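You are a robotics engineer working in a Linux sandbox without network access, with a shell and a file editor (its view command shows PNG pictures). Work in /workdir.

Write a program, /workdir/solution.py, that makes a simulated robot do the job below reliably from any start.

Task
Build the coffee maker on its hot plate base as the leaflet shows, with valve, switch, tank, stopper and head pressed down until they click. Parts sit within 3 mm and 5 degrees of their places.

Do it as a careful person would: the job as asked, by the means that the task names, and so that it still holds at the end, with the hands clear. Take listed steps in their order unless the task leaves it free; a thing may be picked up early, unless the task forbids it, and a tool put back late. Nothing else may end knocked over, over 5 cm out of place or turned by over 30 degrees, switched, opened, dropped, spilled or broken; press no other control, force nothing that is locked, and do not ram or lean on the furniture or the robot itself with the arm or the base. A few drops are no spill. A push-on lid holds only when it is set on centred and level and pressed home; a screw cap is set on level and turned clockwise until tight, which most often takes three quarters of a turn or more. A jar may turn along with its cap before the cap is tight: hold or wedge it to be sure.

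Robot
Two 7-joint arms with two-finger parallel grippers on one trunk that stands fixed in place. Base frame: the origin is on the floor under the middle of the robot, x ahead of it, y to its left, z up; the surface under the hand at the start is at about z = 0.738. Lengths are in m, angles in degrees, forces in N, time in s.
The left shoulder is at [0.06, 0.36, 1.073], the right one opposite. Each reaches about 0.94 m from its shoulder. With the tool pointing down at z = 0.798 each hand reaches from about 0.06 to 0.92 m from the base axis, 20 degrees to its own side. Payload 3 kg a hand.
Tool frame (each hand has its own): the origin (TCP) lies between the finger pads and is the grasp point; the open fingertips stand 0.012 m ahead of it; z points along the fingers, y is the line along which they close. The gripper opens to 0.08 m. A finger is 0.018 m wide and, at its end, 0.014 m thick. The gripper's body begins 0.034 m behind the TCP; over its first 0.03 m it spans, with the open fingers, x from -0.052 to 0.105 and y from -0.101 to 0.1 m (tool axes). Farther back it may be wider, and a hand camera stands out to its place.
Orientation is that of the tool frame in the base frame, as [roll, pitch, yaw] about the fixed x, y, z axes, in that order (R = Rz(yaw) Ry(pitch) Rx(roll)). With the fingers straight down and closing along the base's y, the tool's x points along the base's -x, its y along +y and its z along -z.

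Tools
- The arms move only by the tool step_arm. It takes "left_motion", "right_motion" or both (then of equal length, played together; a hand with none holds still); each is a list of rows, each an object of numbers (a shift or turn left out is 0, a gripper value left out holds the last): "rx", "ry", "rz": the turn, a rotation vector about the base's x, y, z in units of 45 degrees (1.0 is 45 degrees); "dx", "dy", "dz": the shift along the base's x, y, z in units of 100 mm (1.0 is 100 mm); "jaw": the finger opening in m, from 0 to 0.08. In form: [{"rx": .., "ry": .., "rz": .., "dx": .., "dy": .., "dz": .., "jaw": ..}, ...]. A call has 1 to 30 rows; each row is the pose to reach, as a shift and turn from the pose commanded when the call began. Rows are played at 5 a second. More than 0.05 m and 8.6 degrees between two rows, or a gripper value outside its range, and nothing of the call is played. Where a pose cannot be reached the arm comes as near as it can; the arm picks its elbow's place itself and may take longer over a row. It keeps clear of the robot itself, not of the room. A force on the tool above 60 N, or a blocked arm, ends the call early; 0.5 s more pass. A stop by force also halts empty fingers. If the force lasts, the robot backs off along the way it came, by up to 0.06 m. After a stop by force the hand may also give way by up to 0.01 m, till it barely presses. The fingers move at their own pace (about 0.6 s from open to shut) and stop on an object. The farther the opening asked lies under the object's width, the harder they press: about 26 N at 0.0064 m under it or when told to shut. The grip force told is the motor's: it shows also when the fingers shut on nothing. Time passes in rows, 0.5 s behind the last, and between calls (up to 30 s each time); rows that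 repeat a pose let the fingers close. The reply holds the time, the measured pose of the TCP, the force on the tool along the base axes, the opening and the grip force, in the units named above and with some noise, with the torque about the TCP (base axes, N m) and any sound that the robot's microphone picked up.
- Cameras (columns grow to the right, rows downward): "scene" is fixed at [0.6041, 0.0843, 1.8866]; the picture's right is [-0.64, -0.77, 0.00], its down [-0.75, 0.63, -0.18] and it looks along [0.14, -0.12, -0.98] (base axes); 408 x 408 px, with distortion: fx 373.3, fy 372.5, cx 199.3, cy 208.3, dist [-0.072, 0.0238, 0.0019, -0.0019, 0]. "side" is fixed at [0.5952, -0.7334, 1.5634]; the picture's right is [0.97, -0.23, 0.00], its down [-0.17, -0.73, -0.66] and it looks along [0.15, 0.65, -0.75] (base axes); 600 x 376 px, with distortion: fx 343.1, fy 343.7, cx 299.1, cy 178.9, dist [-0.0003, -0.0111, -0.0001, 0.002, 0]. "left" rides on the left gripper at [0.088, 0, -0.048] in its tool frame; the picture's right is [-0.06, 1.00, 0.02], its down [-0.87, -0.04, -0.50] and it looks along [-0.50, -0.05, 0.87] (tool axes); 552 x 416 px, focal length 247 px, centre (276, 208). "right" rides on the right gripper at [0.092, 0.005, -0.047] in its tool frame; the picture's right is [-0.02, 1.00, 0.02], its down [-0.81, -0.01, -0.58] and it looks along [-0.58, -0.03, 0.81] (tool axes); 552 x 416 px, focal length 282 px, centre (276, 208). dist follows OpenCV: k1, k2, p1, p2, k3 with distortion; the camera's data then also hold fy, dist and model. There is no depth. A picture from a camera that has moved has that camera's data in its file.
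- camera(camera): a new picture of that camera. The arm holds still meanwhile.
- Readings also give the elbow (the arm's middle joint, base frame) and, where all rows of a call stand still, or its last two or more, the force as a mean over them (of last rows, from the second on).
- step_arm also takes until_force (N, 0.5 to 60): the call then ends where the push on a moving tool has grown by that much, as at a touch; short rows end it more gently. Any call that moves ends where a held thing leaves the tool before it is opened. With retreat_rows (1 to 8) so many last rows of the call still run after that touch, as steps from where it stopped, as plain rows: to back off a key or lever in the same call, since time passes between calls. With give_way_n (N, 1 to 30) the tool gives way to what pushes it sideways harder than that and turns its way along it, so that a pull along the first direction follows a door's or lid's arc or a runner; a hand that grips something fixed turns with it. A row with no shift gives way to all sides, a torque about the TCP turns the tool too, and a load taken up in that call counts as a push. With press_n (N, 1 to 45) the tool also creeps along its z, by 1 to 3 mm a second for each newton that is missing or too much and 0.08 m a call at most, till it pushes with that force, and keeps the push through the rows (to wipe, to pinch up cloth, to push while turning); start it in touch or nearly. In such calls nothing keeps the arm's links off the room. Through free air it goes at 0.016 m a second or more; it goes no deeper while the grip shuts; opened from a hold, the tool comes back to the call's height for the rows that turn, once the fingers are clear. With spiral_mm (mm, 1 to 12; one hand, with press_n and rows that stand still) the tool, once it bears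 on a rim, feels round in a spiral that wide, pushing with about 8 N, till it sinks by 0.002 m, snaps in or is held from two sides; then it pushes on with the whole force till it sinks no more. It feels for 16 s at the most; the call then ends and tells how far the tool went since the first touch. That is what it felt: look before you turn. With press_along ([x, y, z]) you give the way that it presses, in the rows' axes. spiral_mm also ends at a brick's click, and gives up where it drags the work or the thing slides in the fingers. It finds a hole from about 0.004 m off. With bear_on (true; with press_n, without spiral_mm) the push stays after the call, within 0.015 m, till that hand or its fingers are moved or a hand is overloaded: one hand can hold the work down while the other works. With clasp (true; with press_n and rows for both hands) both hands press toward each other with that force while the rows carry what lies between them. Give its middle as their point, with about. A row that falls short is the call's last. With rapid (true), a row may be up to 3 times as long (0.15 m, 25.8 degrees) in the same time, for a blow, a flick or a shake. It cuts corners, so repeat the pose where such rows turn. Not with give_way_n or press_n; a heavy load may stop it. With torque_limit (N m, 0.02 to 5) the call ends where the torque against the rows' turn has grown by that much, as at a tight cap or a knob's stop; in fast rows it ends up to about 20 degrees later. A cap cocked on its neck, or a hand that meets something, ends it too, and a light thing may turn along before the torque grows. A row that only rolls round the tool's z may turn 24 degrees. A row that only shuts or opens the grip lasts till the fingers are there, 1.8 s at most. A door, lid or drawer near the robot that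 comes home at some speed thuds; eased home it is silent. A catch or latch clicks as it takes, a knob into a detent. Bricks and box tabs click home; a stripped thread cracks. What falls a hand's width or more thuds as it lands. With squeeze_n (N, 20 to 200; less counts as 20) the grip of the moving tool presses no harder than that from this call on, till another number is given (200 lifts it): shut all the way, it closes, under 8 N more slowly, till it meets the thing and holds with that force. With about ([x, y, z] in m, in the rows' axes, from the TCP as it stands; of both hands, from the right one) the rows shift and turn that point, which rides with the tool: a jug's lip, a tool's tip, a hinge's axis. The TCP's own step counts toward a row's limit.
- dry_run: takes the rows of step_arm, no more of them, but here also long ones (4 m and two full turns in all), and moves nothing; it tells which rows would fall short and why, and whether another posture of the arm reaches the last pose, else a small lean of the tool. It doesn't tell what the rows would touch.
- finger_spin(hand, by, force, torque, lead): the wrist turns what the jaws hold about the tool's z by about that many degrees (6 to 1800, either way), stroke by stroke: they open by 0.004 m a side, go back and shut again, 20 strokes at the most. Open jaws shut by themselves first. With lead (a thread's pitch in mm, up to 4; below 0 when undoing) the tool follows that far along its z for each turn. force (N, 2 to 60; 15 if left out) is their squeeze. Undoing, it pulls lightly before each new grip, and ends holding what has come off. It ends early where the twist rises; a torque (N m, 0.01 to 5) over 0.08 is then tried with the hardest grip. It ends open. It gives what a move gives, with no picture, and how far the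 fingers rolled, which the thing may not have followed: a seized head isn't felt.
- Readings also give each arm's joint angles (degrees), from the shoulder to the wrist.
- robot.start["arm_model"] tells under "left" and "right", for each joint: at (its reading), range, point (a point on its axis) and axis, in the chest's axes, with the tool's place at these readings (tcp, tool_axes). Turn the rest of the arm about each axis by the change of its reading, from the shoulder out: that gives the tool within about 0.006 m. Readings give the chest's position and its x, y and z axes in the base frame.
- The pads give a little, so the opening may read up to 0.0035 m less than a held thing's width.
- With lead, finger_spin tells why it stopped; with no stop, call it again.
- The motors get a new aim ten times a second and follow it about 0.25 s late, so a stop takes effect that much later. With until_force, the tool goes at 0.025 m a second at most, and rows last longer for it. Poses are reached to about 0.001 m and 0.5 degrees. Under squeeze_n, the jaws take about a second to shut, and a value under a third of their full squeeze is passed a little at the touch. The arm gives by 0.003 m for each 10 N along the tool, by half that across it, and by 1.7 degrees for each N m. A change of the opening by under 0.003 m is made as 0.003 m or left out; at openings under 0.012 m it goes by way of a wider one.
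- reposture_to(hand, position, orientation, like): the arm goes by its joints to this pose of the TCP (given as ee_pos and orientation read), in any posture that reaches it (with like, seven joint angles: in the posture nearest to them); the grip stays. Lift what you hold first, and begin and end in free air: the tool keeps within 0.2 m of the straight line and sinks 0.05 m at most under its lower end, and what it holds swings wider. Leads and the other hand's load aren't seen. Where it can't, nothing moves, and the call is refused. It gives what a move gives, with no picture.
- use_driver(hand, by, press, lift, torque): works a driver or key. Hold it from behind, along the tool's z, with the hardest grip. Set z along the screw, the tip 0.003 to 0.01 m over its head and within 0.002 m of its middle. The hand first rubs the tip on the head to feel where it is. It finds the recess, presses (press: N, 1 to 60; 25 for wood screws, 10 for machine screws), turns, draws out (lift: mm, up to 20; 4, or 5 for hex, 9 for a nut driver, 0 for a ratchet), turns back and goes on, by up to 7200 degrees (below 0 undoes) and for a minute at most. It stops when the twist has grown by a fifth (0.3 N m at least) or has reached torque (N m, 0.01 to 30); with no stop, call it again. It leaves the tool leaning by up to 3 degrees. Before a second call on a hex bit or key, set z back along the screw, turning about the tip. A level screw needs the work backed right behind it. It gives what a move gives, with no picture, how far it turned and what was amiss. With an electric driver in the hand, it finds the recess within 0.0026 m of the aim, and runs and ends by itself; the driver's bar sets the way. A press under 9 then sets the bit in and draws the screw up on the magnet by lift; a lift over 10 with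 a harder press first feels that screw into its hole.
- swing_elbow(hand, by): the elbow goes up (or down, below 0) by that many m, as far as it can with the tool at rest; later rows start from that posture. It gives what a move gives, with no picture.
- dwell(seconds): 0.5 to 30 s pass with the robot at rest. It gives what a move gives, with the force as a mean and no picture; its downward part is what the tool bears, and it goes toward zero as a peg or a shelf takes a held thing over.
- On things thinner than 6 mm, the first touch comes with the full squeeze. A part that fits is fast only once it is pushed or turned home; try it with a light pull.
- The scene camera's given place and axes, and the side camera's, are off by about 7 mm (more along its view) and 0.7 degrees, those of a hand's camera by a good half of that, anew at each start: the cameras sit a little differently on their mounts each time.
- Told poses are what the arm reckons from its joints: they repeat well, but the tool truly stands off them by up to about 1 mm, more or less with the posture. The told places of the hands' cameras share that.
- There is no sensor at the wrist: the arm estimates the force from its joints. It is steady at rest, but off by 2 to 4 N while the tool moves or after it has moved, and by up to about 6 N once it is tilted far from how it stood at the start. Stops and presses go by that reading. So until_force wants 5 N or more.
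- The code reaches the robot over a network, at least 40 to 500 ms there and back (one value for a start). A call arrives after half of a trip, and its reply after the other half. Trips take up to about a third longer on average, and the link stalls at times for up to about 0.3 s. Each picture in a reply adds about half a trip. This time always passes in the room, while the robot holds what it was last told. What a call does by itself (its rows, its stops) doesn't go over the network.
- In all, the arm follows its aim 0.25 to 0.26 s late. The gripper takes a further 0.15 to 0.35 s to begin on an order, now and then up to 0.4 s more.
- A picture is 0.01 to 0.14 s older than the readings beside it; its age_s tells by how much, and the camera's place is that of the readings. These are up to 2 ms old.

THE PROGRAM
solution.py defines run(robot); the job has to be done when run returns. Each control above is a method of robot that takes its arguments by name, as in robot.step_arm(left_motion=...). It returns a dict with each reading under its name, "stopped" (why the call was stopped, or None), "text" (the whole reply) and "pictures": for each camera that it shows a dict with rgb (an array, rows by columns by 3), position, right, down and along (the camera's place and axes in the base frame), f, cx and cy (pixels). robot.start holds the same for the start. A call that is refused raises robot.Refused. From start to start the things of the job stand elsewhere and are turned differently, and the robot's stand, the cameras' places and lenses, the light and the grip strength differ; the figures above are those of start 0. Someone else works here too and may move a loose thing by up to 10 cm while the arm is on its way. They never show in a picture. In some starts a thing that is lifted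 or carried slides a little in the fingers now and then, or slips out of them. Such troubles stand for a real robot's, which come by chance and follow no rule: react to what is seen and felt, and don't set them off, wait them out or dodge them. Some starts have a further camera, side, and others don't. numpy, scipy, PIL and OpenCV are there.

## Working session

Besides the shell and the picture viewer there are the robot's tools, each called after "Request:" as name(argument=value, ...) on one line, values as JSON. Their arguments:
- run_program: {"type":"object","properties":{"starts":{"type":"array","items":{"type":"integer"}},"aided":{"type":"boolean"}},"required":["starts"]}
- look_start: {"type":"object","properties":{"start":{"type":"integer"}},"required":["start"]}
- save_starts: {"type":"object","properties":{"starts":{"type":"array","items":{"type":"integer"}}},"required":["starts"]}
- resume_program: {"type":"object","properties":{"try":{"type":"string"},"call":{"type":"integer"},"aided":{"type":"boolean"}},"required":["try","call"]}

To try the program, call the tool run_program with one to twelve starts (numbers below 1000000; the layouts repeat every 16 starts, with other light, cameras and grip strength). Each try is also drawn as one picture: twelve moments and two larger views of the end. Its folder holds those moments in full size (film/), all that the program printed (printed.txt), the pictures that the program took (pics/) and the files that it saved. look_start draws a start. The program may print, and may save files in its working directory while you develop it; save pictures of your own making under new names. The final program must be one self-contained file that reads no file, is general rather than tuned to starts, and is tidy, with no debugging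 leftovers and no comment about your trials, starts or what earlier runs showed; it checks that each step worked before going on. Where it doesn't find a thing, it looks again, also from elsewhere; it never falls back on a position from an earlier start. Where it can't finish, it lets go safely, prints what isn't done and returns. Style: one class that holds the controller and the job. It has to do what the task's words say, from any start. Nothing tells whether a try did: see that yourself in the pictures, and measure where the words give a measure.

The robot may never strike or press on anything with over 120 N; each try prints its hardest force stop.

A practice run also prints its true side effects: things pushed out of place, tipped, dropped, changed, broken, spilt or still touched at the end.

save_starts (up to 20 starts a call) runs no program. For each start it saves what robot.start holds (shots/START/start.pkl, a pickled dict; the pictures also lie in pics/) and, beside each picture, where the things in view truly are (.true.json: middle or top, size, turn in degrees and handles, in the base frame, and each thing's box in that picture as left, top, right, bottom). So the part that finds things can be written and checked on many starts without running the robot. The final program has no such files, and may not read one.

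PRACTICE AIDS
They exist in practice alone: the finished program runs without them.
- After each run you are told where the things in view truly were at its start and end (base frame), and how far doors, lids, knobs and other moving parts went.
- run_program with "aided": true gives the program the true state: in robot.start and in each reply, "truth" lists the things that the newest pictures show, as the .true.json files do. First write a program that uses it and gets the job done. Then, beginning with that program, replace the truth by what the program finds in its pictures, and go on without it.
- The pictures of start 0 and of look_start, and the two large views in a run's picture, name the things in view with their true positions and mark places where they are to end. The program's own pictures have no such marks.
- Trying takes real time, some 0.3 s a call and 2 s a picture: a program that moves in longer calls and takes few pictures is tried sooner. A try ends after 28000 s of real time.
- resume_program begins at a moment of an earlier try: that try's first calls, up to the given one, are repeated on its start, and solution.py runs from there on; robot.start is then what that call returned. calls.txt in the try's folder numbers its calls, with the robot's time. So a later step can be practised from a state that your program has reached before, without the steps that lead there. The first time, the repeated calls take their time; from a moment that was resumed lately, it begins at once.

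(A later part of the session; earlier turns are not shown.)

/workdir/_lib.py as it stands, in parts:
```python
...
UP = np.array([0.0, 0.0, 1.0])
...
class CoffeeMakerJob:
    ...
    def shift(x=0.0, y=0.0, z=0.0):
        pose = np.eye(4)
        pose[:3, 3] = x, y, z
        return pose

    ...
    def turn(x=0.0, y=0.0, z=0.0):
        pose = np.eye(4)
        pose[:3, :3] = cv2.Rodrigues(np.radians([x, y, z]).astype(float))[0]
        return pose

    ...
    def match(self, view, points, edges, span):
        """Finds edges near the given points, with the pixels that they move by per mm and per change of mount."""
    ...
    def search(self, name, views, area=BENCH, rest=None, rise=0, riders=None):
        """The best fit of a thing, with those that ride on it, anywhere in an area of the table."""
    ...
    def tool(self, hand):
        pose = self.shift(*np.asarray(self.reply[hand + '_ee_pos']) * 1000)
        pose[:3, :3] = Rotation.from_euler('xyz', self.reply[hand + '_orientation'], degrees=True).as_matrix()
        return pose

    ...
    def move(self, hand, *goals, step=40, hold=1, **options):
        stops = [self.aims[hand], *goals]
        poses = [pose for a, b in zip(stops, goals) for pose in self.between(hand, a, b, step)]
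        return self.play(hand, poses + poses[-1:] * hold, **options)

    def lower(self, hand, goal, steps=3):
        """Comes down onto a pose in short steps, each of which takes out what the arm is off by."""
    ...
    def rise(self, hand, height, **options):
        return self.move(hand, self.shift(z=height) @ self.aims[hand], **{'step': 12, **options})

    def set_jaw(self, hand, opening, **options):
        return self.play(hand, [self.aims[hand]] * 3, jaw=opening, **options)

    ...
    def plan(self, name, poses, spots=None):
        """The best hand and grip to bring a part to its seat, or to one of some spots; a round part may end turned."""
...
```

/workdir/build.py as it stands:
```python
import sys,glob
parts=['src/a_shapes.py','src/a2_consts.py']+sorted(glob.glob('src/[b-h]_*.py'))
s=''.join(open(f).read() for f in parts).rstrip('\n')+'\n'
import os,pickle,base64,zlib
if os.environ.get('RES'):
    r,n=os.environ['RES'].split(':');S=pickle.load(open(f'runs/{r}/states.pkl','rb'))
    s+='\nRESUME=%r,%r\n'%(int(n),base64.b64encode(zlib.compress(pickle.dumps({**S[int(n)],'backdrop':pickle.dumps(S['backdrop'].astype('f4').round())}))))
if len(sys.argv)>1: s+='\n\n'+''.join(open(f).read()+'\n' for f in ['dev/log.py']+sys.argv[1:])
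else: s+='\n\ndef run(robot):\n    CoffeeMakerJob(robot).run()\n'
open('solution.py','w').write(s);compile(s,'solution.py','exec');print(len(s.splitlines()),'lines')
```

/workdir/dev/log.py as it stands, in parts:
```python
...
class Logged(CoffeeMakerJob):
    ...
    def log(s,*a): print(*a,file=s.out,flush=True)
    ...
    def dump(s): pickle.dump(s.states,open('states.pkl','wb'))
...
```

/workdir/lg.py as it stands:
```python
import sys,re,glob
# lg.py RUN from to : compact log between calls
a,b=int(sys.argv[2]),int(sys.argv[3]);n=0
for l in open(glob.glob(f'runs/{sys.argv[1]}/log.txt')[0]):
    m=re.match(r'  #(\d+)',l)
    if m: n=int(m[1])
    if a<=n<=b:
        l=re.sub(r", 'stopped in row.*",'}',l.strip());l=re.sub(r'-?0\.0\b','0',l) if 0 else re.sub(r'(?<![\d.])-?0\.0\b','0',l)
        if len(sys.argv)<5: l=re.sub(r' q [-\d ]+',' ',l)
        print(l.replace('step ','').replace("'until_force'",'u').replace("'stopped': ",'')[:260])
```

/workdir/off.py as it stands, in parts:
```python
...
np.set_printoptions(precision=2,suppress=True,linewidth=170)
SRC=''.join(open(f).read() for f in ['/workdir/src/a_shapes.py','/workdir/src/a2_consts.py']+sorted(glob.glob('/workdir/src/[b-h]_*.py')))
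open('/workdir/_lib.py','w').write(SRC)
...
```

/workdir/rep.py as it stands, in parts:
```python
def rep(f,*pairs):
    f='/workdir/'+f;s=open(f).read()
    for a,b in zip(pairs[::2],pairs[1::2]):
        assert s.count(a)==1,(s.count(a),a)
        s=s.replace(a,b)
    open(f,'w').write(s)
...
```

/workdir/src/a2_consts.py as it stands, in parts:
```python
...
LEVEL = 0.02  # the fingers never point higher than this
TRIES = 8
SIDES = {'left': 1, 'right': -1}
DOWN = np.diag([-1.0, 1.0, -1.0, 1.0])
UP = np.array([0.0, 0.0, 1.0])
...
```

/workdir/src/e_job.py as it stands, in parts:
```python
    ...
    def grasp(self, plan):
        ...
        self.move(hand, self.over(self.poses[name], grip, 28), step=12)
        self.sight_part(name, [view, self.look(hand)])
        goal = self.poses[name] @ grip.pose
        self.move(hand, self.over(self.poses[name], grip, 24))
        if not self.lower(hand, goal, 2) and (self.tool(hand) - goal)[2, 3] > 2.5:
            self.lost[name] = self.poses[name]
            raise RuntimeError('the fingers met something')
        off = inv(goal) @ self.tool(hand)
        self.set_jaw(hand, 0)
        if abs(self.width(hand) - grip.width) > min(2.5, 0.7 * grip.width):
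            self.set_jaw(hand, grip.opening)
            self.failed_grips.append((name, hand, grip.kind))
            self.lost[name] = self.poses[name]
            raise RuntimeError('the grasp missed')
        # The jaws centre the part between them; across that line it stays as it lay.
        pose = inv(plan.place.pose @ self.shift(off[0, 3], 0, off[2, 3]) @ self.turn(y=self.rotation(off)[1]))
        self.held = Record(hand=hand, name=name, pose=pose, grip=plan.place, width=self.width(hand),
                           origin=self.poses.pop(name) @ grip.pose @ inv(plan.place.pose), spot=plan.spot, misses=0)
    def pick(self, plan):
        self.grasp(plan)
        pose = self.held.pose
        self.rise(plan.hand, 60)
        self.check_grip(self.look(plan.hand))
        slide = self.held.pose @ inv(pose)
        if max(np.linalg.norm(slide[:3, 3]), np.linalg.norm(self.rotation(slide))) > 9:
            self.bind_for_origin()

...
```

View /workdir/pics/m.png

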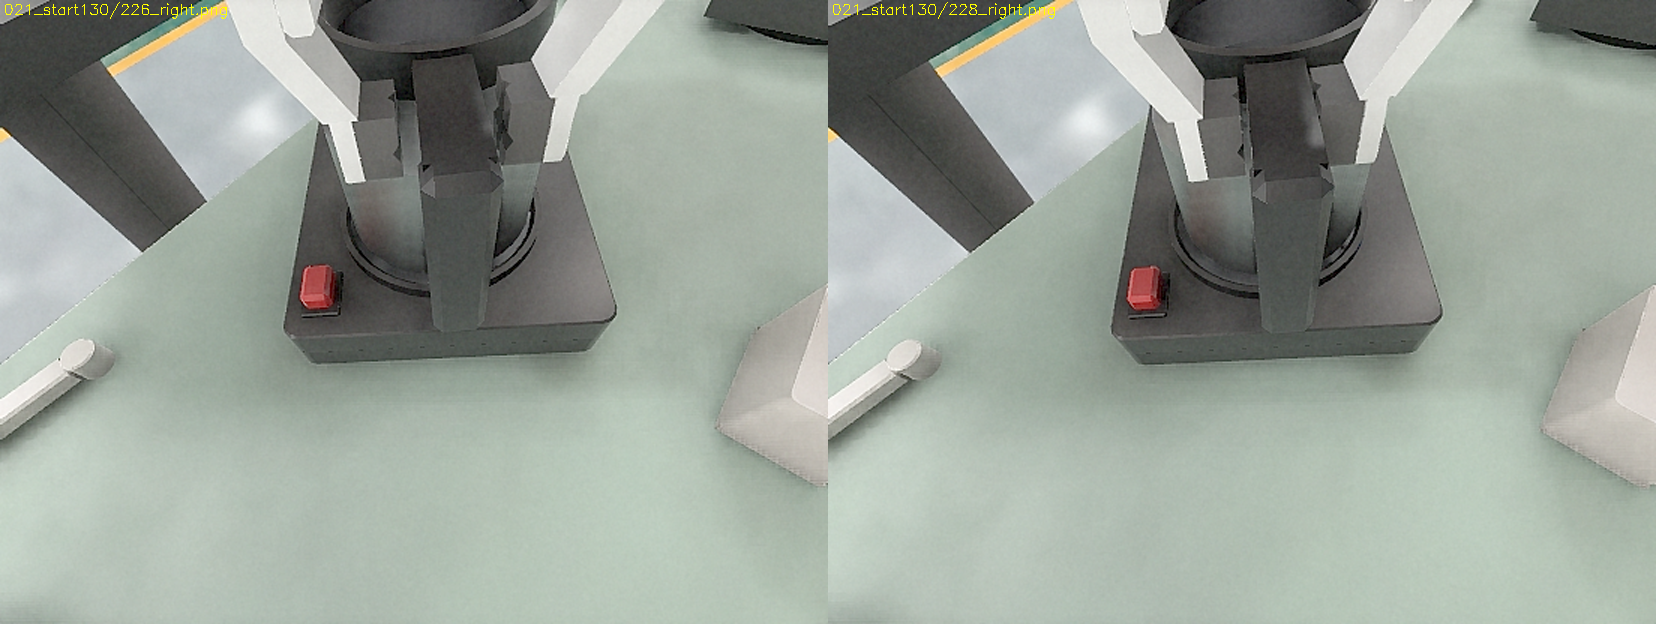

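```bash
cd /workdir && cat > dev/e1.py <<'E'
def run(robot):
    s=Logged(robot);h='right';a=s.aims[h];j=s.poses['jug'][:3,0]
    for dx,dz in ((5,0),(5,0),(3,0),(0,4),(0,0),(0,-1),(5,-1),(2,-1),(0,-1)):
        s.log('dx',dx,dz)
        s.lower(h,s.shift(*j*dx+UP*dz)@a,2)
        s.set_jaw(h,0)
        s.set_jaw(h,25)
    s.dump();s.out.flush()
E
RES=020_start130:192 python3 build.py dev/e1.py
```

```text
1638 lines
```

Request:
resume_program(try="020_start130", call=192, aided=true)

```text
start 130: the program ran to its end; ended at 459 s after 36 calls; force stops 0; side effects: the hand isn't clear of cm jug; picture: runs/022_start130/film.png
truly, at the start (base frame, m): hot plate base middle [0.697, 0.011, 0.752], turned -54.0 degrees; riser tube middle [0.884, -0.007, 0.832], turned -92.0 degrees; steel jug middle [0.891, -0.137, 0.777], turned -79.0 degrees; filter cone middle [0.843, -0.333, 0.76], turned -124.0 degrees; mesh filter middle [0.688, -0.413, 0.758], turned -117.0 degrees; spray arm middle [0.599, -0.225, 0.74], turned -98.0 degrees; top cover middle [0.665, 0.365, 0.746], turned -96.0 degrees; inlet valve middle [0.635, 0.19, 0.752], turned -92.0 degrees; rocker switch middle [0.787, -0.193, 0.747], turned -109.0 degrees; water tank middle [0.81, 0.18, 0.808], turned -85.0 degrees; jug stopper middle [0.699, -0.283, 0.744], turned -83.0 degrees; brew head middle [0.826, 0.363, 0.755], turned -91.0 degrees
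truly, at the end (base frame, m): hot plate base middle [0.697, 0.011, 0.752], turned -53.0 degrees; riser tube middle [0.658, 0.062, 0.846], turned 8.0 degrees; steel jug middle [0.73, -0.033, 0.812], turned -51.0 degrees; filter cone middle [0.843, -0.333, 0.76], turned -124.0 degrees; mesh filter middle [0.688, -0.413, 0.758], turned -117.0 degrees; spray arm middle [0.599, -0.225, 0.74], turned -98.0 degrees; top cover middle [0.665, 0.365, 0.746], turned -96.0 degrees; rocker switch middle [0.702, -0.085, 0.764], turned -53.0 degrees; water tank middle [0.658, 0.062, 0.839], turned -53.0 degrees; jug stopper middle [0.699, -0.283, 0.744], turned -83.0 degrees; brew head middle [0.826, 0.363, 0.755], turned -91.0 degrees; leaflet middle [1.063, -0.337, 0.865], turned -88.0 degrees
```

```bash
cd /workdir && python3 lg.py 022_start130 0 300 | grep -B1 -E "g4[0-9]|^dx" | cut -c1-150 | grep -v "^--" | grep -v "0 0 0.*g0"
```

```text
dx 5 0
#194 r 3 [0.4 -0.4 -0.2] {u: 8} -> [752.4 -59.4 848.6] F [-2.1 2.4 -0.2] w25.2 g0 
#195 r 3 [0 0 0]  -> [752.3 -59.4 848.4] F [-1.4 2.3 -0.5] w14.8 g45 
dx 5 0
#198 r 3 [0.4 -0.4 -0.1] {u: 8} -> [752.4 -59.4 848.6] F [-1.4 1.1 -0.9] w24.9 g0 
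#199 r 3 [0 0 0]  -> [752.4 -59.3 848.6] F [-1.4 1.1 -1.0] w14.8 g46 
dx 3 0
#202 r 3 [-0.2 -0.2 -0.1] {u: 8} -> [751.3 -57.2 848.3] F [0.1 1.4 -1.4] w24.9 g0 
#203 r 3 [0 0 0]  -> [751.3 -57.2 848.3] F [0.1 1.3 -1.3] w14.8 g46 
dx 0 4
#206 r 3 [-0.1 -0.5 1.9] {u: 8} -> [748.5 -55.2 852.3] F [-0.9 0.6 -0.7] w24.9 g0 
#207 r 3 [0 0 0]  -> [748.5 -55.2 852.2] F [-0.8 0.6 -0.7] w14.6 g46 
dx 0 0
#210 r 3 [0.1 -0.1 -1.7] {u: 8} -> [749.1 -55.0 849.1] F [0.4 1.8 -1.5] w24.6 g0 
#211 r 3 [0 0 0]  -> [749.1 -55.0 849.0] F [0.3 1.9 -1.2] w14.8 g46 
dx 0 -1
#214 r 3 [0.1 -0.1 -0.6] {u: 8} -> [749.1 -55.0 848.0] F [0.8 0.7 -1.0] w24.9 g0 
#215 r 3 [0 0 0]  -> [749.1 -55.0 848.0] F [0.6 0.7 -0.9] w14.8 g46 
dx 5 -1
#218 r 3 [0 -0.4 0.1] {u: 8} -> [752.4 -58.4 847.2] F [-0.8 1.4 -1.8] w24.9 g0 
#219 r 3 [0 0 0]  -> [752.2 -59.6 847.6] F [0.2 1.3 -1.6] w14.8 g46 
dx 2 -1
#222 r 3 [0 -0.2 -0.1] {u: 8} -> [750.5 -56.6 847.3] F [0.3 0.6 -0.2] w24.9 g0 
#223 r 3 [0 0 0]  -> [750.5 -56.6 847.4] F [0.4 0.4 -0.1] w14.8 g46 
dx 0 -1
#226 r 3 [-0.1 -0.1 0] {u: 8} -> [749.4 -55.0 847.1] F [-0.4 0.4 -0.7] w24.9 g0 
#227 r 3 [0 0 0]  -> [748.6 -55.3 847.3] F [0.1 0.9 0.1] w14.8 g46 
```

```bash
cd /workdir && cat > dev/e1.py <<'E'
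def run(robot):
    s=Logged(robot);h='right';a=s.tool(h);j=s.poses['jug'][:3,0]
    for dx,dz in ((0,5),(0,5),(0,0),(-1,0),(-2,0),(-2,5),(0,-2)):
        s.log('dx',dx,dz)
        s.lower(h,s.shift(*j*dx+UP*dz)@a,3)
        s.set_jaw(h,0)
        s.set_jaw(h,25)
    s.dump();s.out.flush()
E
RES=020_start130:192 python3 build.py dev/e1.py
```

```text
1638 lines
```

Request:
resume_program(try="020_start130", call=192, aided=true)

```text
start 130: the program ran to its end; ended at 456 s after 35 calls; force stops 0; side effects: the hand isn't clear of cm jug; picture: runs/023_start130/film.png
truly, at the start (base frame, m): hot plate base middle [0.697, 0.011, 0.752], turned -54.0 degrees; riser tube middle [0.884, -0.007, 0.832], turned -92.0 degrees; steel jug middle [0.891, -0.137, 0.777], turned -79.0 degrees; filter cone middle [0.843, -0.333, 0.76], turned -124.0 degrees; mesh filter middle [0.688, -0.413, 0.758], turned -117.0 degrees; spray arm middle [0.599, -0.225, 0.74], turned -98.0 degrees; top cover middle [0.665, 0.365, 0.746], turned -96.0 degrees; inlet valve middle [0.635, 0.19, 0.752], turned -92.0 degrees; rocker switch middle [0.787, -0.193, 0.747], turned -109.0 degrees; water tank middle [0.81, 0.18, 0.808], turned -85.0 degrees; jug stopper middle [0.699, -0.283, 0.744], turned -83.0 degrees; brew head middle [0.826, 0.363, 0.755], turned -91.0 degrees
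truly, at the end (base frame, m): hot plate base middle [0.697, 0.011, 0.752], turned -53.0 degrees; riser tube middle [0.658, 0.062, 0.846], turned 8.0 degrees; steel jug middle [0.73, -0.031, 0.812], turned -51.0 degrees; filter cone middle [0.843, -0.333, 0.76], turned -124.0 degrees; mesh filter middle [0.688, -0.413, 0.758], turned -117.0 degrees; spray arm middle [0.599, -0.225, 0.74], turned -98.0 degrees; top cover middle [0.665, 0.365, 0.746], turned -96.0 degrees; rocker switch middle [0.702, -0.085, 0.764], turned -53.0 degrees; water tank middle [0.658, 0.062, 0.839], turned -53.0 degrees; jug stopper middle [0.699, -0.283, 0.744], turned -83.0 degrees; brew head middle [0.826, 0.363, 0.755], turned -91.0 degrees; leaflet middle [1.063, -0.337, 0.865], turned -88.0 degrees
```

```bash
cd /workdir && python3 lg.py 023_start130 0 300 | grep -B1 -E "g4[0-9]|^dx|TOUCH" | cut -c1-150 | grep -v "^--" | grep -v "0 0 0.*g0"
```

```text
dx 0 5
#195 r 3 [-0.2 0.3 1.5] {u: 8} -> [748.7 -53.4 853.6] F [-0.7 2.2 0.4] w25.2 g0 
#196 r 3 [0 0 0]  -> [748.8 -53.5 853.6] F [-0.8 2.2 0.3] w14.6 g46 
dx 0 5
#200 r 3 [0.2 -0.4 0.2] {u: 8} -> [749.3 -54.5 853.8] F [-0.1 3.3 -0.2] w24.6 g0 
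#201 r 3 [0 0 0]  -> [749.4 -54.3 854.6] F [-0.4 2.9 1.1] w14.6 g46 
dx 0 0
#205 r 3 [-0.1 0.1 -1.8] {u: 8} -> [749.5 -54.3 848.3] F [0 0.1 -1.0] w24.4 g0 
#206 r 3 [0 0 0]  -> [749.5 -54.3 848.3] F [0 0.1 -1.0] w14.8 g47 
dx -1 0
#210 r 3 [0.2 -0.6 0.5] {u: 8} -> [747.8 -53.7 849.1] F [-0.2 1.3 0] w24.9 g0 
#211 r 3 [0 0 0]  -> [747.8 -53.7 849.1] F [-0.4 1.4 0.1] w14.8 g46 
dx -2 0
#215 r 3 [0.1 -0.1 0.4] {u: 8} -> [747.7 -52.4 849.4] F [-0.6 1.2 -0.8] w24.9 g0 
#216 r 3 [0 0 0]  -> [747.6 -52.4 849.2] F [-0.2 1.0 -0.6] w14.8 g46 
dx -2 5
#220 r 3 [0.2 -0.1 1.2] {u: 8} -> [747.6 -52.3 853.8] F [-0.9 1.4 -1.2] w24.9 g0 
#221 r 3 [0 0 0]  -> [747.5 -52.3 853.7] F [-0.9 1.3 -1.3] w14.6 g46 
dx 0 -2
#225 r 3 [-0.2 -0.4 -2.2] {u: 8} -> [748.8 -53.6 847.6] F [-1.4 1.1 -0.3] w24.4 g0 
#226 r 3 [0 0 0]  -> [748.8 -53.7 847.5] F [-1.4 1.1 -0.2] w14.8 g46 
```

```bash
cd /workdir && cat > dev/e1.py <<'E'
def run(robot):
    s=Logged(robot);h='right';a=s.aims[h];j=s.poses['jug'][:3,:3]
    for dx,dy,yaw in ((0,0,0),(0,-2,0),(0,2,0),(0,0,3),(0,0,-3),(0,3,-2),(0,-3,2),(0,0,0)):
        s.log('dx',dx,dy,yaw)
        if dy or yaw: s.move(h,s.shift(*j@(dx,dy,0))@a@s.turn(z=yaw))
        s.set_jaw(h,0,squeeze_n=20)
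        s.log(s.reply['time'])
        s.set_jaw(h,0,squeeze_n=200)
        s.set_jaw(h,25)
    s.dump();s.out.flush()
E
RES=020_start130:192 python3 build.py dev/e1.py
```

```text
1640 lines
```

Request:
resume_program(try="020_start130", call=192, aided=true)

```text
start 130: the program ran to its end; ended at 454 s after 30 calls; force stops 0; side effects: the hand isn't clear of cm jug; picture: runs/024_start130/film.png
truly, at the start (base frame, m): hot plate base middle [0.697, 0.011, 0.752], turned -54.0 degrees; riser tube middle [0.884, -0.007, 0.832], turned -92.0 degrees; steel jug middle [0.891, -0.137, 0.777], turned -79.0 degrees; filter cone middle [0.843, -0.333, 0.76], turned -124.0 degrees; mesh filter middle [0.688, -0.413, 0.758], turned -117.0 degrees; spray arm middle [0.599, -0.225, 0.74], turned -98.0 degrees; top cover middle [0.665, 0.365, 0.746], turned -96.0 degrees; inlet valve middle [0.635, 0.19, 0.752], turned -92.0 degrees; rocker switch middle [0.787, -0.193, 0.747], turned -109.0 degrees; water tank middle [0.81, 0.18, 0.808], turned -85.0 degrees; jug stopper middle [0.699, -0.283, 0.744], turned -83.0 degrees; brew head middle [0.826, 0.363, 0.755], turned -91.0 degrees
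truly, at the end (base frame, m): hot plate base middle [0.697, 0.011, 0.752], turned -53.0 degrees; riser tube middle [0.658, 0.062, 0.846], turned 8.0 degrees; steel jug middle [0.728, -0.034, 0.812], turned -53.0 degrees; filter cone middle [0.843, -0.333, 0.76], turned -124.0 degrees; mesh filter middle [0.688, -0.413, 0.758], turned -117.0 degrees; spray arm middle [0.599, -0.225, 0.74], turned -98.0 degrees; top cover middle [0.665, 0.365, 0.746], turned -96.0 degrees; rocker switch middle [0.702, -0.085, 0.764], turned -53.0 degrees; water tank middle [0.658, 0.062, 0.839], turned -53.0 degrees; jug stopper middle [0.699, -0.283, 0.744], turned -83.0 degrees; brew head middle [0.826, 0.363, 0.755], turned -91.0 degrees; leaflet middle [1.063, -0.337, 0.865], turned -88.0 degrees
```

```bash
cd /workdir && python3 lg.py 024_start130 0 300 | cut -c1-150
```

```text
dx 0 0 0
#193 r 3 [0 0 0] {'squeeze_n': 20} -> [749.2 -54.1 848.5] F [-1.2 2.3 1.8] w14.8 g18 
406.0
#194 r 3 [0 0 0] {'squeeze_n': 200} -> [749.1 -54.0 848.7] F [-1.0 2.5 1.7] w14.8 g46 
#195 r 3 [0 0 0]  -> [749.2 -54.2 848.6] F [-1.0 2.2 0.2] w24.9 g0 
dx 0 -2 0
#196 r 3 [-1.6 -1.3 0]  -> [747.6 -56.1 848.7] F [-0.7 1.6 1.1] w24.9 g0 
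#197 r 3 [0 0 0] {'squeeze_n': 20} -> [747.5 -56.1 848.5] F [-1.0 1.6 1.1] w14.8 g18 
412.4
#198 r 3 [0 0 0] {'squeeze_n': 200} -> [747.5 -56.1 848.5] F [-1.1 1.5 1.1] w14.8 g46 
#199 r 3 [0 0 0]  -> [747.6 -56.1 848.5] F [-1.0 1.2 0.6] w24.9 g0 
dx 0 2 0
#200 r 3 [3.1 2.5 0]  -> [749.9 -53.1 848.8] F [-0.4 2.1 0.3] w24.9 g0 
#201 r 3 [0 0 0] {'squeeze_n': 20} -> [750.0 -53.2 848.9] F [-0.3 1.9 0.2] w14.8 g18 
419.4
#202 r 3 [0 0 0] {'squeeze_n': 200} -> [750.0 -53.2 848.8] F [-0.3 1.9 0.1] w14.8 g46 
#203 r 3 [0 0 0]  -> [750.0 -53.2 848.9] F [-0.3 1.9 0.1] w24.9 g0 
dx 0 0 3
#204 r 3 [-1.6 -1.3 0]  -> [748.8 -54.6 848.8] F [-0.5 0.6 0.4] w24.9 g0 
#205 r 3 [0 0 0] {'squeeze_n': 20} -> [748.7 -54.8 848.7] F [-0.5 0.7 0.2] w14.8 g18 
426.0
#206 r 3 [0 0 0] {'squeeze_n': 200} -> [748.7 -54.8 848.7] F [-0.6 0.9 0.1] w14.8 g46 
#207 r 3 [0 0 0]  -> [748.7 -54.8 848.7] F [-0.5 0.9 0] w24.9 g0 
dx 0 0 -3
#208 r 3 [0 0 0]  -> [748.7 -54.7 848.8] F [0.8 1.6 -1.2] w24.9 g0 
#209 r 3 [0 0 0] {'squeeze_n': 20} -> [748.7 -54.6 848.9] F [0.7 1.7 -1.1] w14.8 g16 
432.3
#210 r 3 [0 0 0] {'squeeze_n': 200} -> [748.7 -54.6 848.9] F [0.7 1.7 -1.0] w14.8 g46 
#211 r 3 [0 0 0]  -> [748.7 -54.6 848.9] F [0.7 1.7 -1.1] w24.9 g0 
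dx 0 3 -2
#212 r 3 [2.3 1.9 0]  -> [751.3 -53.1 847.9] F [-0.6 0.5 -0.6] w24.9 g0 
#213 r 3 [0 0 0] {'squeeze_n': 20} -> [751.3 -53.1 848.2] F [-0.6 0.7 -0.4] w14.8 g18 
438.7
#214 r 3 [0 0 0] {'squeeze_n': 200} -> [751.4 -53.1 848.2] F [-0.7 0.8 -0.4] w14.8 g46 
#215 r 3 [0 0 0]  -> [751.4 -53.1 848.2] F [-0.6 0.8 -0.5] w24.9 g0 
dx 0 -3 2
#216 r 3 [-4.7 -3.8 0]  -> [746.3 -56.6 849.0] F [0.7 1.2 -0.5] w24.9 g0 
#217 r 3 [0 0 0] {'squeeze_n': 20} -> [746.3 -56.7 848.7] F [0.9 1.2 -0.4] w14.8 g18 
445.4
#218 r 3 [0 0 0] {'squeeze_n': 200} -> [746.2 -56.7 848.6] F [0.9 1.2 -0.3] w14.8 g46 
#219 r 3 [0 0 0]  -> [746.3 -56.8 848.7] F [0.9 1.2 -0.4] w24.9 g0 
dx 0 0 0
#220 r 3 [0 0 0] {'squeeze_n': 20} -> [746.2 -56.8 848.6] F [1.0 1.2 -0.3] w14.8 g18 
450.9
#221 r 3 [0 0 0] {'squeeze_n': 200} -> [746.2 -56.9 848.6] F [0.9 1.2 -0.1] w14.8 g46 
#222 r 3 [0 0 0]  -> [746.2 -56.9 848.6] F [0.9 1.2 -0.2] w24.9 g0 
```

```bash
cd /workdir && cat rep.py && python3 - <<'E'
from rep import *
rep('src/e_job.py',"""        self.set_jaw(hand, 0)
        if abs""","""        self.set_jaw(hand, 0, squeeze_n=SOFT_GRIP)
        if abs""","""        pose = self.held.pose
        self.rise(plan.hand, 60)""","""        pose = self.held.pose
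        self.set_jaw(plan.hand, 0, squeeze_n=FULL_GRIP)
        self.rise(plan.hand, 60)""")
rep('src/a2_consts.py',"TRIES = 8\n","TRIES = 8\nSOFT_GRIP, FULL_GRIP = 20, 200  # N; the jaws close softly while they square a part up\n")
E
python3 lg.py 020_start118 64 111
```

```text
def rep(f,*pairs):
    f='/workdir/'+f;s=open(f).read()
    for a,b in zip(pairs[::2],pairs[1::2]):
        assert s.count(a)==1,(s.count(a),a)
        s=s.replace(a,b)
    open(f,'w').write(s)
def sub(f,a,b,new):
    import re
    s=open('/workdir/'+f).read();t,n=re.subn(r'    def %s\(.*?(?=    def %s\()'%(a,b),lambda m:new,s,flags=re.S);assert n==1;open('/workdir/'+f,'w').write(t)
#64 cam right
sight_machine base 0.98 618 [-0.1 -0.6 0 0 0 0]
<genexpr> switch 0.99 153 [0 0.3 0.2 0 0.1 0.5]
<genexpr> switch 1.00 152 [0.2 -0.2 0.2 0 0.2 0]
> 64 review switch [0.2 -0.1 0.2 0.5 0.3 -0.1] true [-0.8 0 0.7 0 -1.0] True
> 64 pick valve left 10 [0 0 28.1 0 0 0]
#65 r 14 [-126.9 -335.1 222.5]  -> [469.9 -419.9 1108.1] F [-0.6 0.2 0.3] w79.9 g0 
#66 repo r 1 [0 0 0]  -> [469.7 -419.9 1109.2] F [-2.3 0.9 -0.5] w79.9 g0 
#67 l 13 [145.2 -226.7 -278.1]  -> [615.0 193.4 829.7] F [-1.9 0 -0.4] w23.8 g0 
#68 cam left
sight_part valve 1.00 80 [-0.8 0 0 0 0 0]
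sight_part valve 1.00 80 [-0.1 0 0 0 0 0]
#69 l 6 [-0.8 0 -32.0]  -> [614.5 192.9 797.9] F [-0.7 -0.2 -0.1] w23.8 g0 
#70 cam left
sight_part valve 1.00 84 [-0.2 -0.2 0 0 0 0]
sight_part valve 1.00 164 [0.1 0.1 0 0 0 0]
#71 l 3 [-0.1 -0.1 -4.0]  -> [614.6 192.7 794.2] F [-1.2 0.7 0.1] w23.8 g0 
#72 l 8 [0 0 -21.5] {u: 8} -> [614.8 193.0 772.6] F [-2.1 -0.6 -0.6] w23.8 g0 
#73 l 3 [-0.7 -0.1 -2.7] {u: 8} -> [613.1 192.7 769.6] F [0 0.3 -1.0] w23.8 g0 
#74 l 3 [0 0 0]  -> [613.2 192.7 769.6] F [0 0.4 -1.0] w13.3 g38 
#75 l 8 [0 0 60.0]  -> [613.6 193.2 829.3] F [0.1 0.1 -2.3] w13.3 g38 
#76 cam left
check_grip valve 0.74 51 [-0.1 0.1 0 0 -0.1 0]
#77 l 13 [40.4 -118.0 0]  -> [653.8 74.8 829.3] F [-2.0 0.8 -0.5] w13.3 g38 
#78 cam left
check_grip valve 0.98 52 [0 0 0.2 0 -0.1 0]
sight_machine base 0.97 408 [0.5 -0.1 0 0 0 0]
#79 l 6 [-0.1 -0.5 -18.0] {u: 8} -> [653.7 74.6 811.4] F [-0.7 -1.3 -0.7] w13.3 g38 
#80 cam left
check_grip valve 1.00 48 [0 0 0.2 0 -0.1 0]
sight_machine base 0.91 332 [0 0.3 0 0 0 0]
#81 l 3 [0.3 0 -4.0] {u: 8} -> [653.5 74.4 807.7] F [1.1 -0.5 -0.3] w13.3 g38 
#82 l 3 [0.2 -0.1 -2.6] {u: 8} -> [654.1 74.3 804.9] F [0.2 -1.0 -1.1] w13.3 g38 
#83 l 3 [-0.2 -0.1 -2.3] {u: 8} -> [654.3 74.1 803.0] F [-1.2 -1.0 -0.8] w13.3 g38 
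over [0 0.6 18.7 0 0 0.1] true [-1.0 2.7 18.8 0 0]
#84 l 17 [0 0 -26.7] {u: 6} -> [654.2 73.9 798.8] F [-1.6 -0.3 -0.9] w13.3 g38 {'TOUCH'}
#85 l 15 [0 0 -22.5] {u: 6} -> [654.1 73.9 798.8] F [-0.2 -0.2 -0.7] w13.3 g38 {'TOUCH'}
down [0.3 0.4 14.5 0 0 0.1] true [-0.9 1.7 14.8 0 0]
#86 l 3 [0 0 0] {'press_n': 10, 'spiral_mm': 3, 'press_along': [0, 0, -1]} -> [655.8 75.9 792.6] F [-1.9 -0.3 7.3] w13.5 g38 {'it sank and bears again, or is held from two sides', 'the left tool went since the first touch': [0.0018, 0.0019, -0.0063]}
over [-2.0 1.8 8.3 -0.2 0.2 -1.1] true [-2.6 4.8 10.8 26.0 0]
#87 l 12 [0 0 -16.3] {u: 6} -> [655.8 75.9 792.6] F [-1.3 -1.5 0.5] w13.5 g38 {'TOUCH'}
down [-2.0 1.8 8.3 -0.2 0.2 -1.1] true [-2.6 4.8 10.8 26.0 0]
#88 l 7 [-0.7 0.3 -5.0]  -> [655.8 75.9 792.6] F [-3.0 -0.6 9.5] w13.5 g38 
#89 l 7 [-0.9 0.4 -5.0]  -> [655.8 75.9 792.6] F [-4.7 0.3 18.4] w13.5 g38 
#90 l 7 [-1.1 0.5 -5.0]  -> [657.2 76.6 791.2] F [-1.9 2.5 23.8] w13.5 g38 
#91 l 7 [-0.7 0.8 -5.0]  -> [658.0 77.3 790.3] F [-0.9 2.9 29.1] w13.5 g38 
#92 l 7 [-0.6 0.8 -5.0]  -> [659.5 77.7 783.4] F [6.6 0.5 26.1] w13.9 g38 
#93 l 7 [0.3 0.6 -5.0]  -> [659.5 77.7 783.4] F [2.1 2.7 36.2] w13.9 g38 
#94 l 7 [-0.3 0.8 -5.0]  -> [659.5 77.7 783.4] F [-0.1 1.8 45.1] w13.9 g38 
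#95 l 6 [-0.2 0.6 -2.4]  -> [659.5 77.7 783.4] F [-2.0 2.9 49.1] w13.9 g38 
#96 l 8 [4.2 -4.9 27.9]  -> [657.3 76.9 784.4] F [3.3 2.7 1.8] w13.9 g38 
#97 cam left
check_grip valve 0.10 15 [0 0 -0.1 0 0 0]
check_grip valve 0.94 16 [-1.2 0 -4.6 0 0 0]
#98 l 3 [0 0 2.2]  -> [656.5 76.4 785.7] F [1.4 1.9 0.4] w13.9 g38 
#99 l 3 [0 0 0]  -> [655.9 75.6 785.5] F [0.9 0.4 -0.9] w23.8 g0 
#100 l 8 [0 0 50.0]  -> [655.8 75.6 835.1] F [0.2 1.4 -1.7] w23.8 g0 
#101 l 5 [-18.2 5.0 61.4]  -> [638.0 81.1 896.4] F [-0.1 -0.1 -1.9] w79.9 g0 
#102 cam left
#103 l 8 [57.5 -55.7 4.5]  -> [695.4 25.3 901.2] F [-1.0 -0.5 -0.2] w79.9 g0 
#104 cam left
sight_machine base 0.95 780 [1.6 -4.2 0 0 0 2.3]
<genexpr> valve 0.45 138 [-3.6 2.8 -0.1 0.1 -0.5 0]
<genexpr> valve 0.39 103 [-1.1 2.0 -0.3 -0.7 -0.5 0]
> 104 TROUBLE valve the valve is not to be seen in its seat
#105 l 6 [-101.5 -3.6 53.3]  -> [593.0 21.5 954.5] F [0.3 0.4 -1.0] w79.9 g0 
#106 cam left
#107 l 12 [-15.9 85.0 0]  -> [577.8 106.5 953.9] F [0.5 0.6 -1.9] w79.9 g0 
#108 cam left
#109 l 7 [144.9 -8.2 52.2]  -> [722.3 98.9 1006.2] F [-1.1 0.2 -2.8] w79.9 g0 
#110 cam left
search valve 0.73 116 [670.9 84.1 748.3 0 0 0]
search valve 0.00 5 [738.1 138.8 745.7 -121.0 12.7 121.0]
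> 110 TROUBLE valve there is no way to take it
> 110 TROUBLE valve there is no way to take it
> 110 TROUBLE valve there is no way to take it
> 110 TROUBLE valve there is no way to take it
> 110 TROUBLE valve there is no way to take it
> 110 TROUBLE valve there is no way to take it
> 110 TROUBLE valve there is no way to take it
#111 l 14 [-252.5 321.6 102.0]  -> [470.2 420.7 1108.5] F [0 -0.1 -1.6] w79.9 g0 
```

```bash
cd /workdir && cat > sp.py <<'E'
import sys,re,glob,numpy as np
part=sys.argv[1]
for f in sorted(sum([glob.glob(f'runs/{p}*/log.txt') for p in sys.argv[2:]],[])):
    L=open(f).read().splitlines();cur=None
    for i,l in enumerate(L):
        m=re.match(r'> \d+ pick (\w+) (\w+) \S+ (\[.*?\])',l)
        if m: cur=m[1];h=m[2][0];g=m[3];first=True
        if cur==part and 'spiral' in l:
            a=L[i-1].split('[');b=L[i+1].split('[')
            if len(a)<3 or len(b)<3: continue
            v=lambda s:np.array(s.split(']')[0].split(),float)
            print(f.split('/')[1].replace('_start',':'),h,re.search(r'g\d+',l)[0],'before',v(a[1])[:3],'after',v(b[1])[:3],'tilt',v(b[2])[3],'z',v(b[2])[2],re.search(r"'stopped': '(.{0,14})",l)[1] if 'stopped' in l else '')
E
python3 sp.py valve 015 016 017 018 019 020; python3 sp.py switch 016 017 018 019 020
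```

```text
015:100 l g60 before [ 0.2 -0.2 12.5] after [-0.6 -0.1  5.4] tilt 3.0 z 6.3 it sank and be
016:102 l g66 before [-0.2  0.1 13.8] after [ 0.4 -0.5  4.8] tilt 1.0 z 5.8 it sank and be
016:104 l g36 before [-0.4 -0.5 13.9] after [-0.2 -1.2  6.1] tilt 0.0 z 6.4 it sank and be
016:105 r g49 before [ 0.1 -0.5 14.2] after [-0.4 -1.3  0.2] tilt 1.0 z 0.0 it sank and be
016:107 r g52 before [-0.2 -0.3 14. ] after [-0.1 -2.3  9.2] tilt 2.0 z 10.3 
016:108 l g63 before [ 0.1 -0.8 13.8] after [ 0.3 -1.3  5.1] tilt 0.0 z 5.3 it sank and be
016:109 l g20 before [ 0.2  0.2 14. ] after [ 0.4 -1.1 -0.6] tilt 1.0 z -0.0 it sank and be
016:110 l g54 before [ 0.3 -0.6 13.8] after [ 0.3 -1.3  4.8] tilt 0.0 z 4.5 it sank and be
019:114 l g42 before [-0.2  0.2 13.9] after [-0.1  4.5  9.6] tilt 14.0 z 11.2 it sank and be
020:115 l g65 before [-0.1 -0.3 13.5] after [ 0.3 -1.   5.3] tilt 1.0 z 5.1 it sank and be
020:116 l g61 before [-0.3  0.1 13.5] after [-0.1 -1.4  3.9] tilt 1.0 z 4.2 it sank and be
020:117 l g20 before [ 0.2  0.5 14.1] after [ 0.2 -0.5  5.3] tilt 0.0 z 4.5 it sank and be
020:118 l g38 before [ 0.3  0.4 14.5] after [-2.   1.8  8.3] tilt 26.0 z 10.8 it sank and be
020:119 r g62 before [-0.4 -0.1 14.6] after [-1.8 -1.6 -0.3] tilt 0.0 z -0.2 it sank and be
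020:130 l g46 before [-0.4 -0.1 13.9] after [-0.9 -0.7  5.1] tilt 2.0 z 5.3 
016:109 l g21 before [ 0.3  0.2 15.2] after [-0.3 -1.   1.7] tilt 0.0 z 2.4 it sank and be
016:110 r g54 before [-0.3 -0.2 14. ] after [ 0.7 -3.3  2.2] tilt 1.0 z 2.0 it sank and be
018:112 r g26 before [-0.1  0.2 15.2] after [ 1.7 -0.5  0.4] tilt 0.0 z 0.0 it sank and be
018:113 l g62 before [ 0.2  0.  15.3] after [-1.  -0.9  0.6] tilt 0.0 z 0.8 it sank and be
018:115 r g65 before [-0.1 -0.4 14.6] after [ 0.4 -2.1  0.6] tilt 1.0 z 1.0 it sank and be
019:114 r g43 before [-0.3 -0.5 13.3] after [-0.6 -0.4  0.9] tilt 0.0 z 1.1 it sank and be
019:115 r g65 before [-0.2  0.8 15.7] after [ 0.3 -0.2  0.6] tilt 0.0 z 1.0 it sank and be
020:115 r g65 before [-0.3  0.2 15.6] after [0.5 0.9 0.9] tilt 0.0 z 1.0 it sank and be
020:116 r g61 before [ 0.5 -0.8 14.3] after [ 0.4 -1.8  1.3] tilt 1.0 z 1.1 it sank and be
020:117 r g21 before [-0.1 -0.3 14.4] after [ 0.1 -1.2 -0.8] tilt 0.0 z -0.5 it sank and be
020:118 r g38 before [-0.2 -0.8 15. ] after [ 0.3 -1.1  1.7] tilt 0.0 z 1.7 it sank and be
020:130 r g46 before [ 0.8  0.2 15.3] after [ 1.2 -3.4  0. ] tilt 0.0 z 1.1 it sank and be
```

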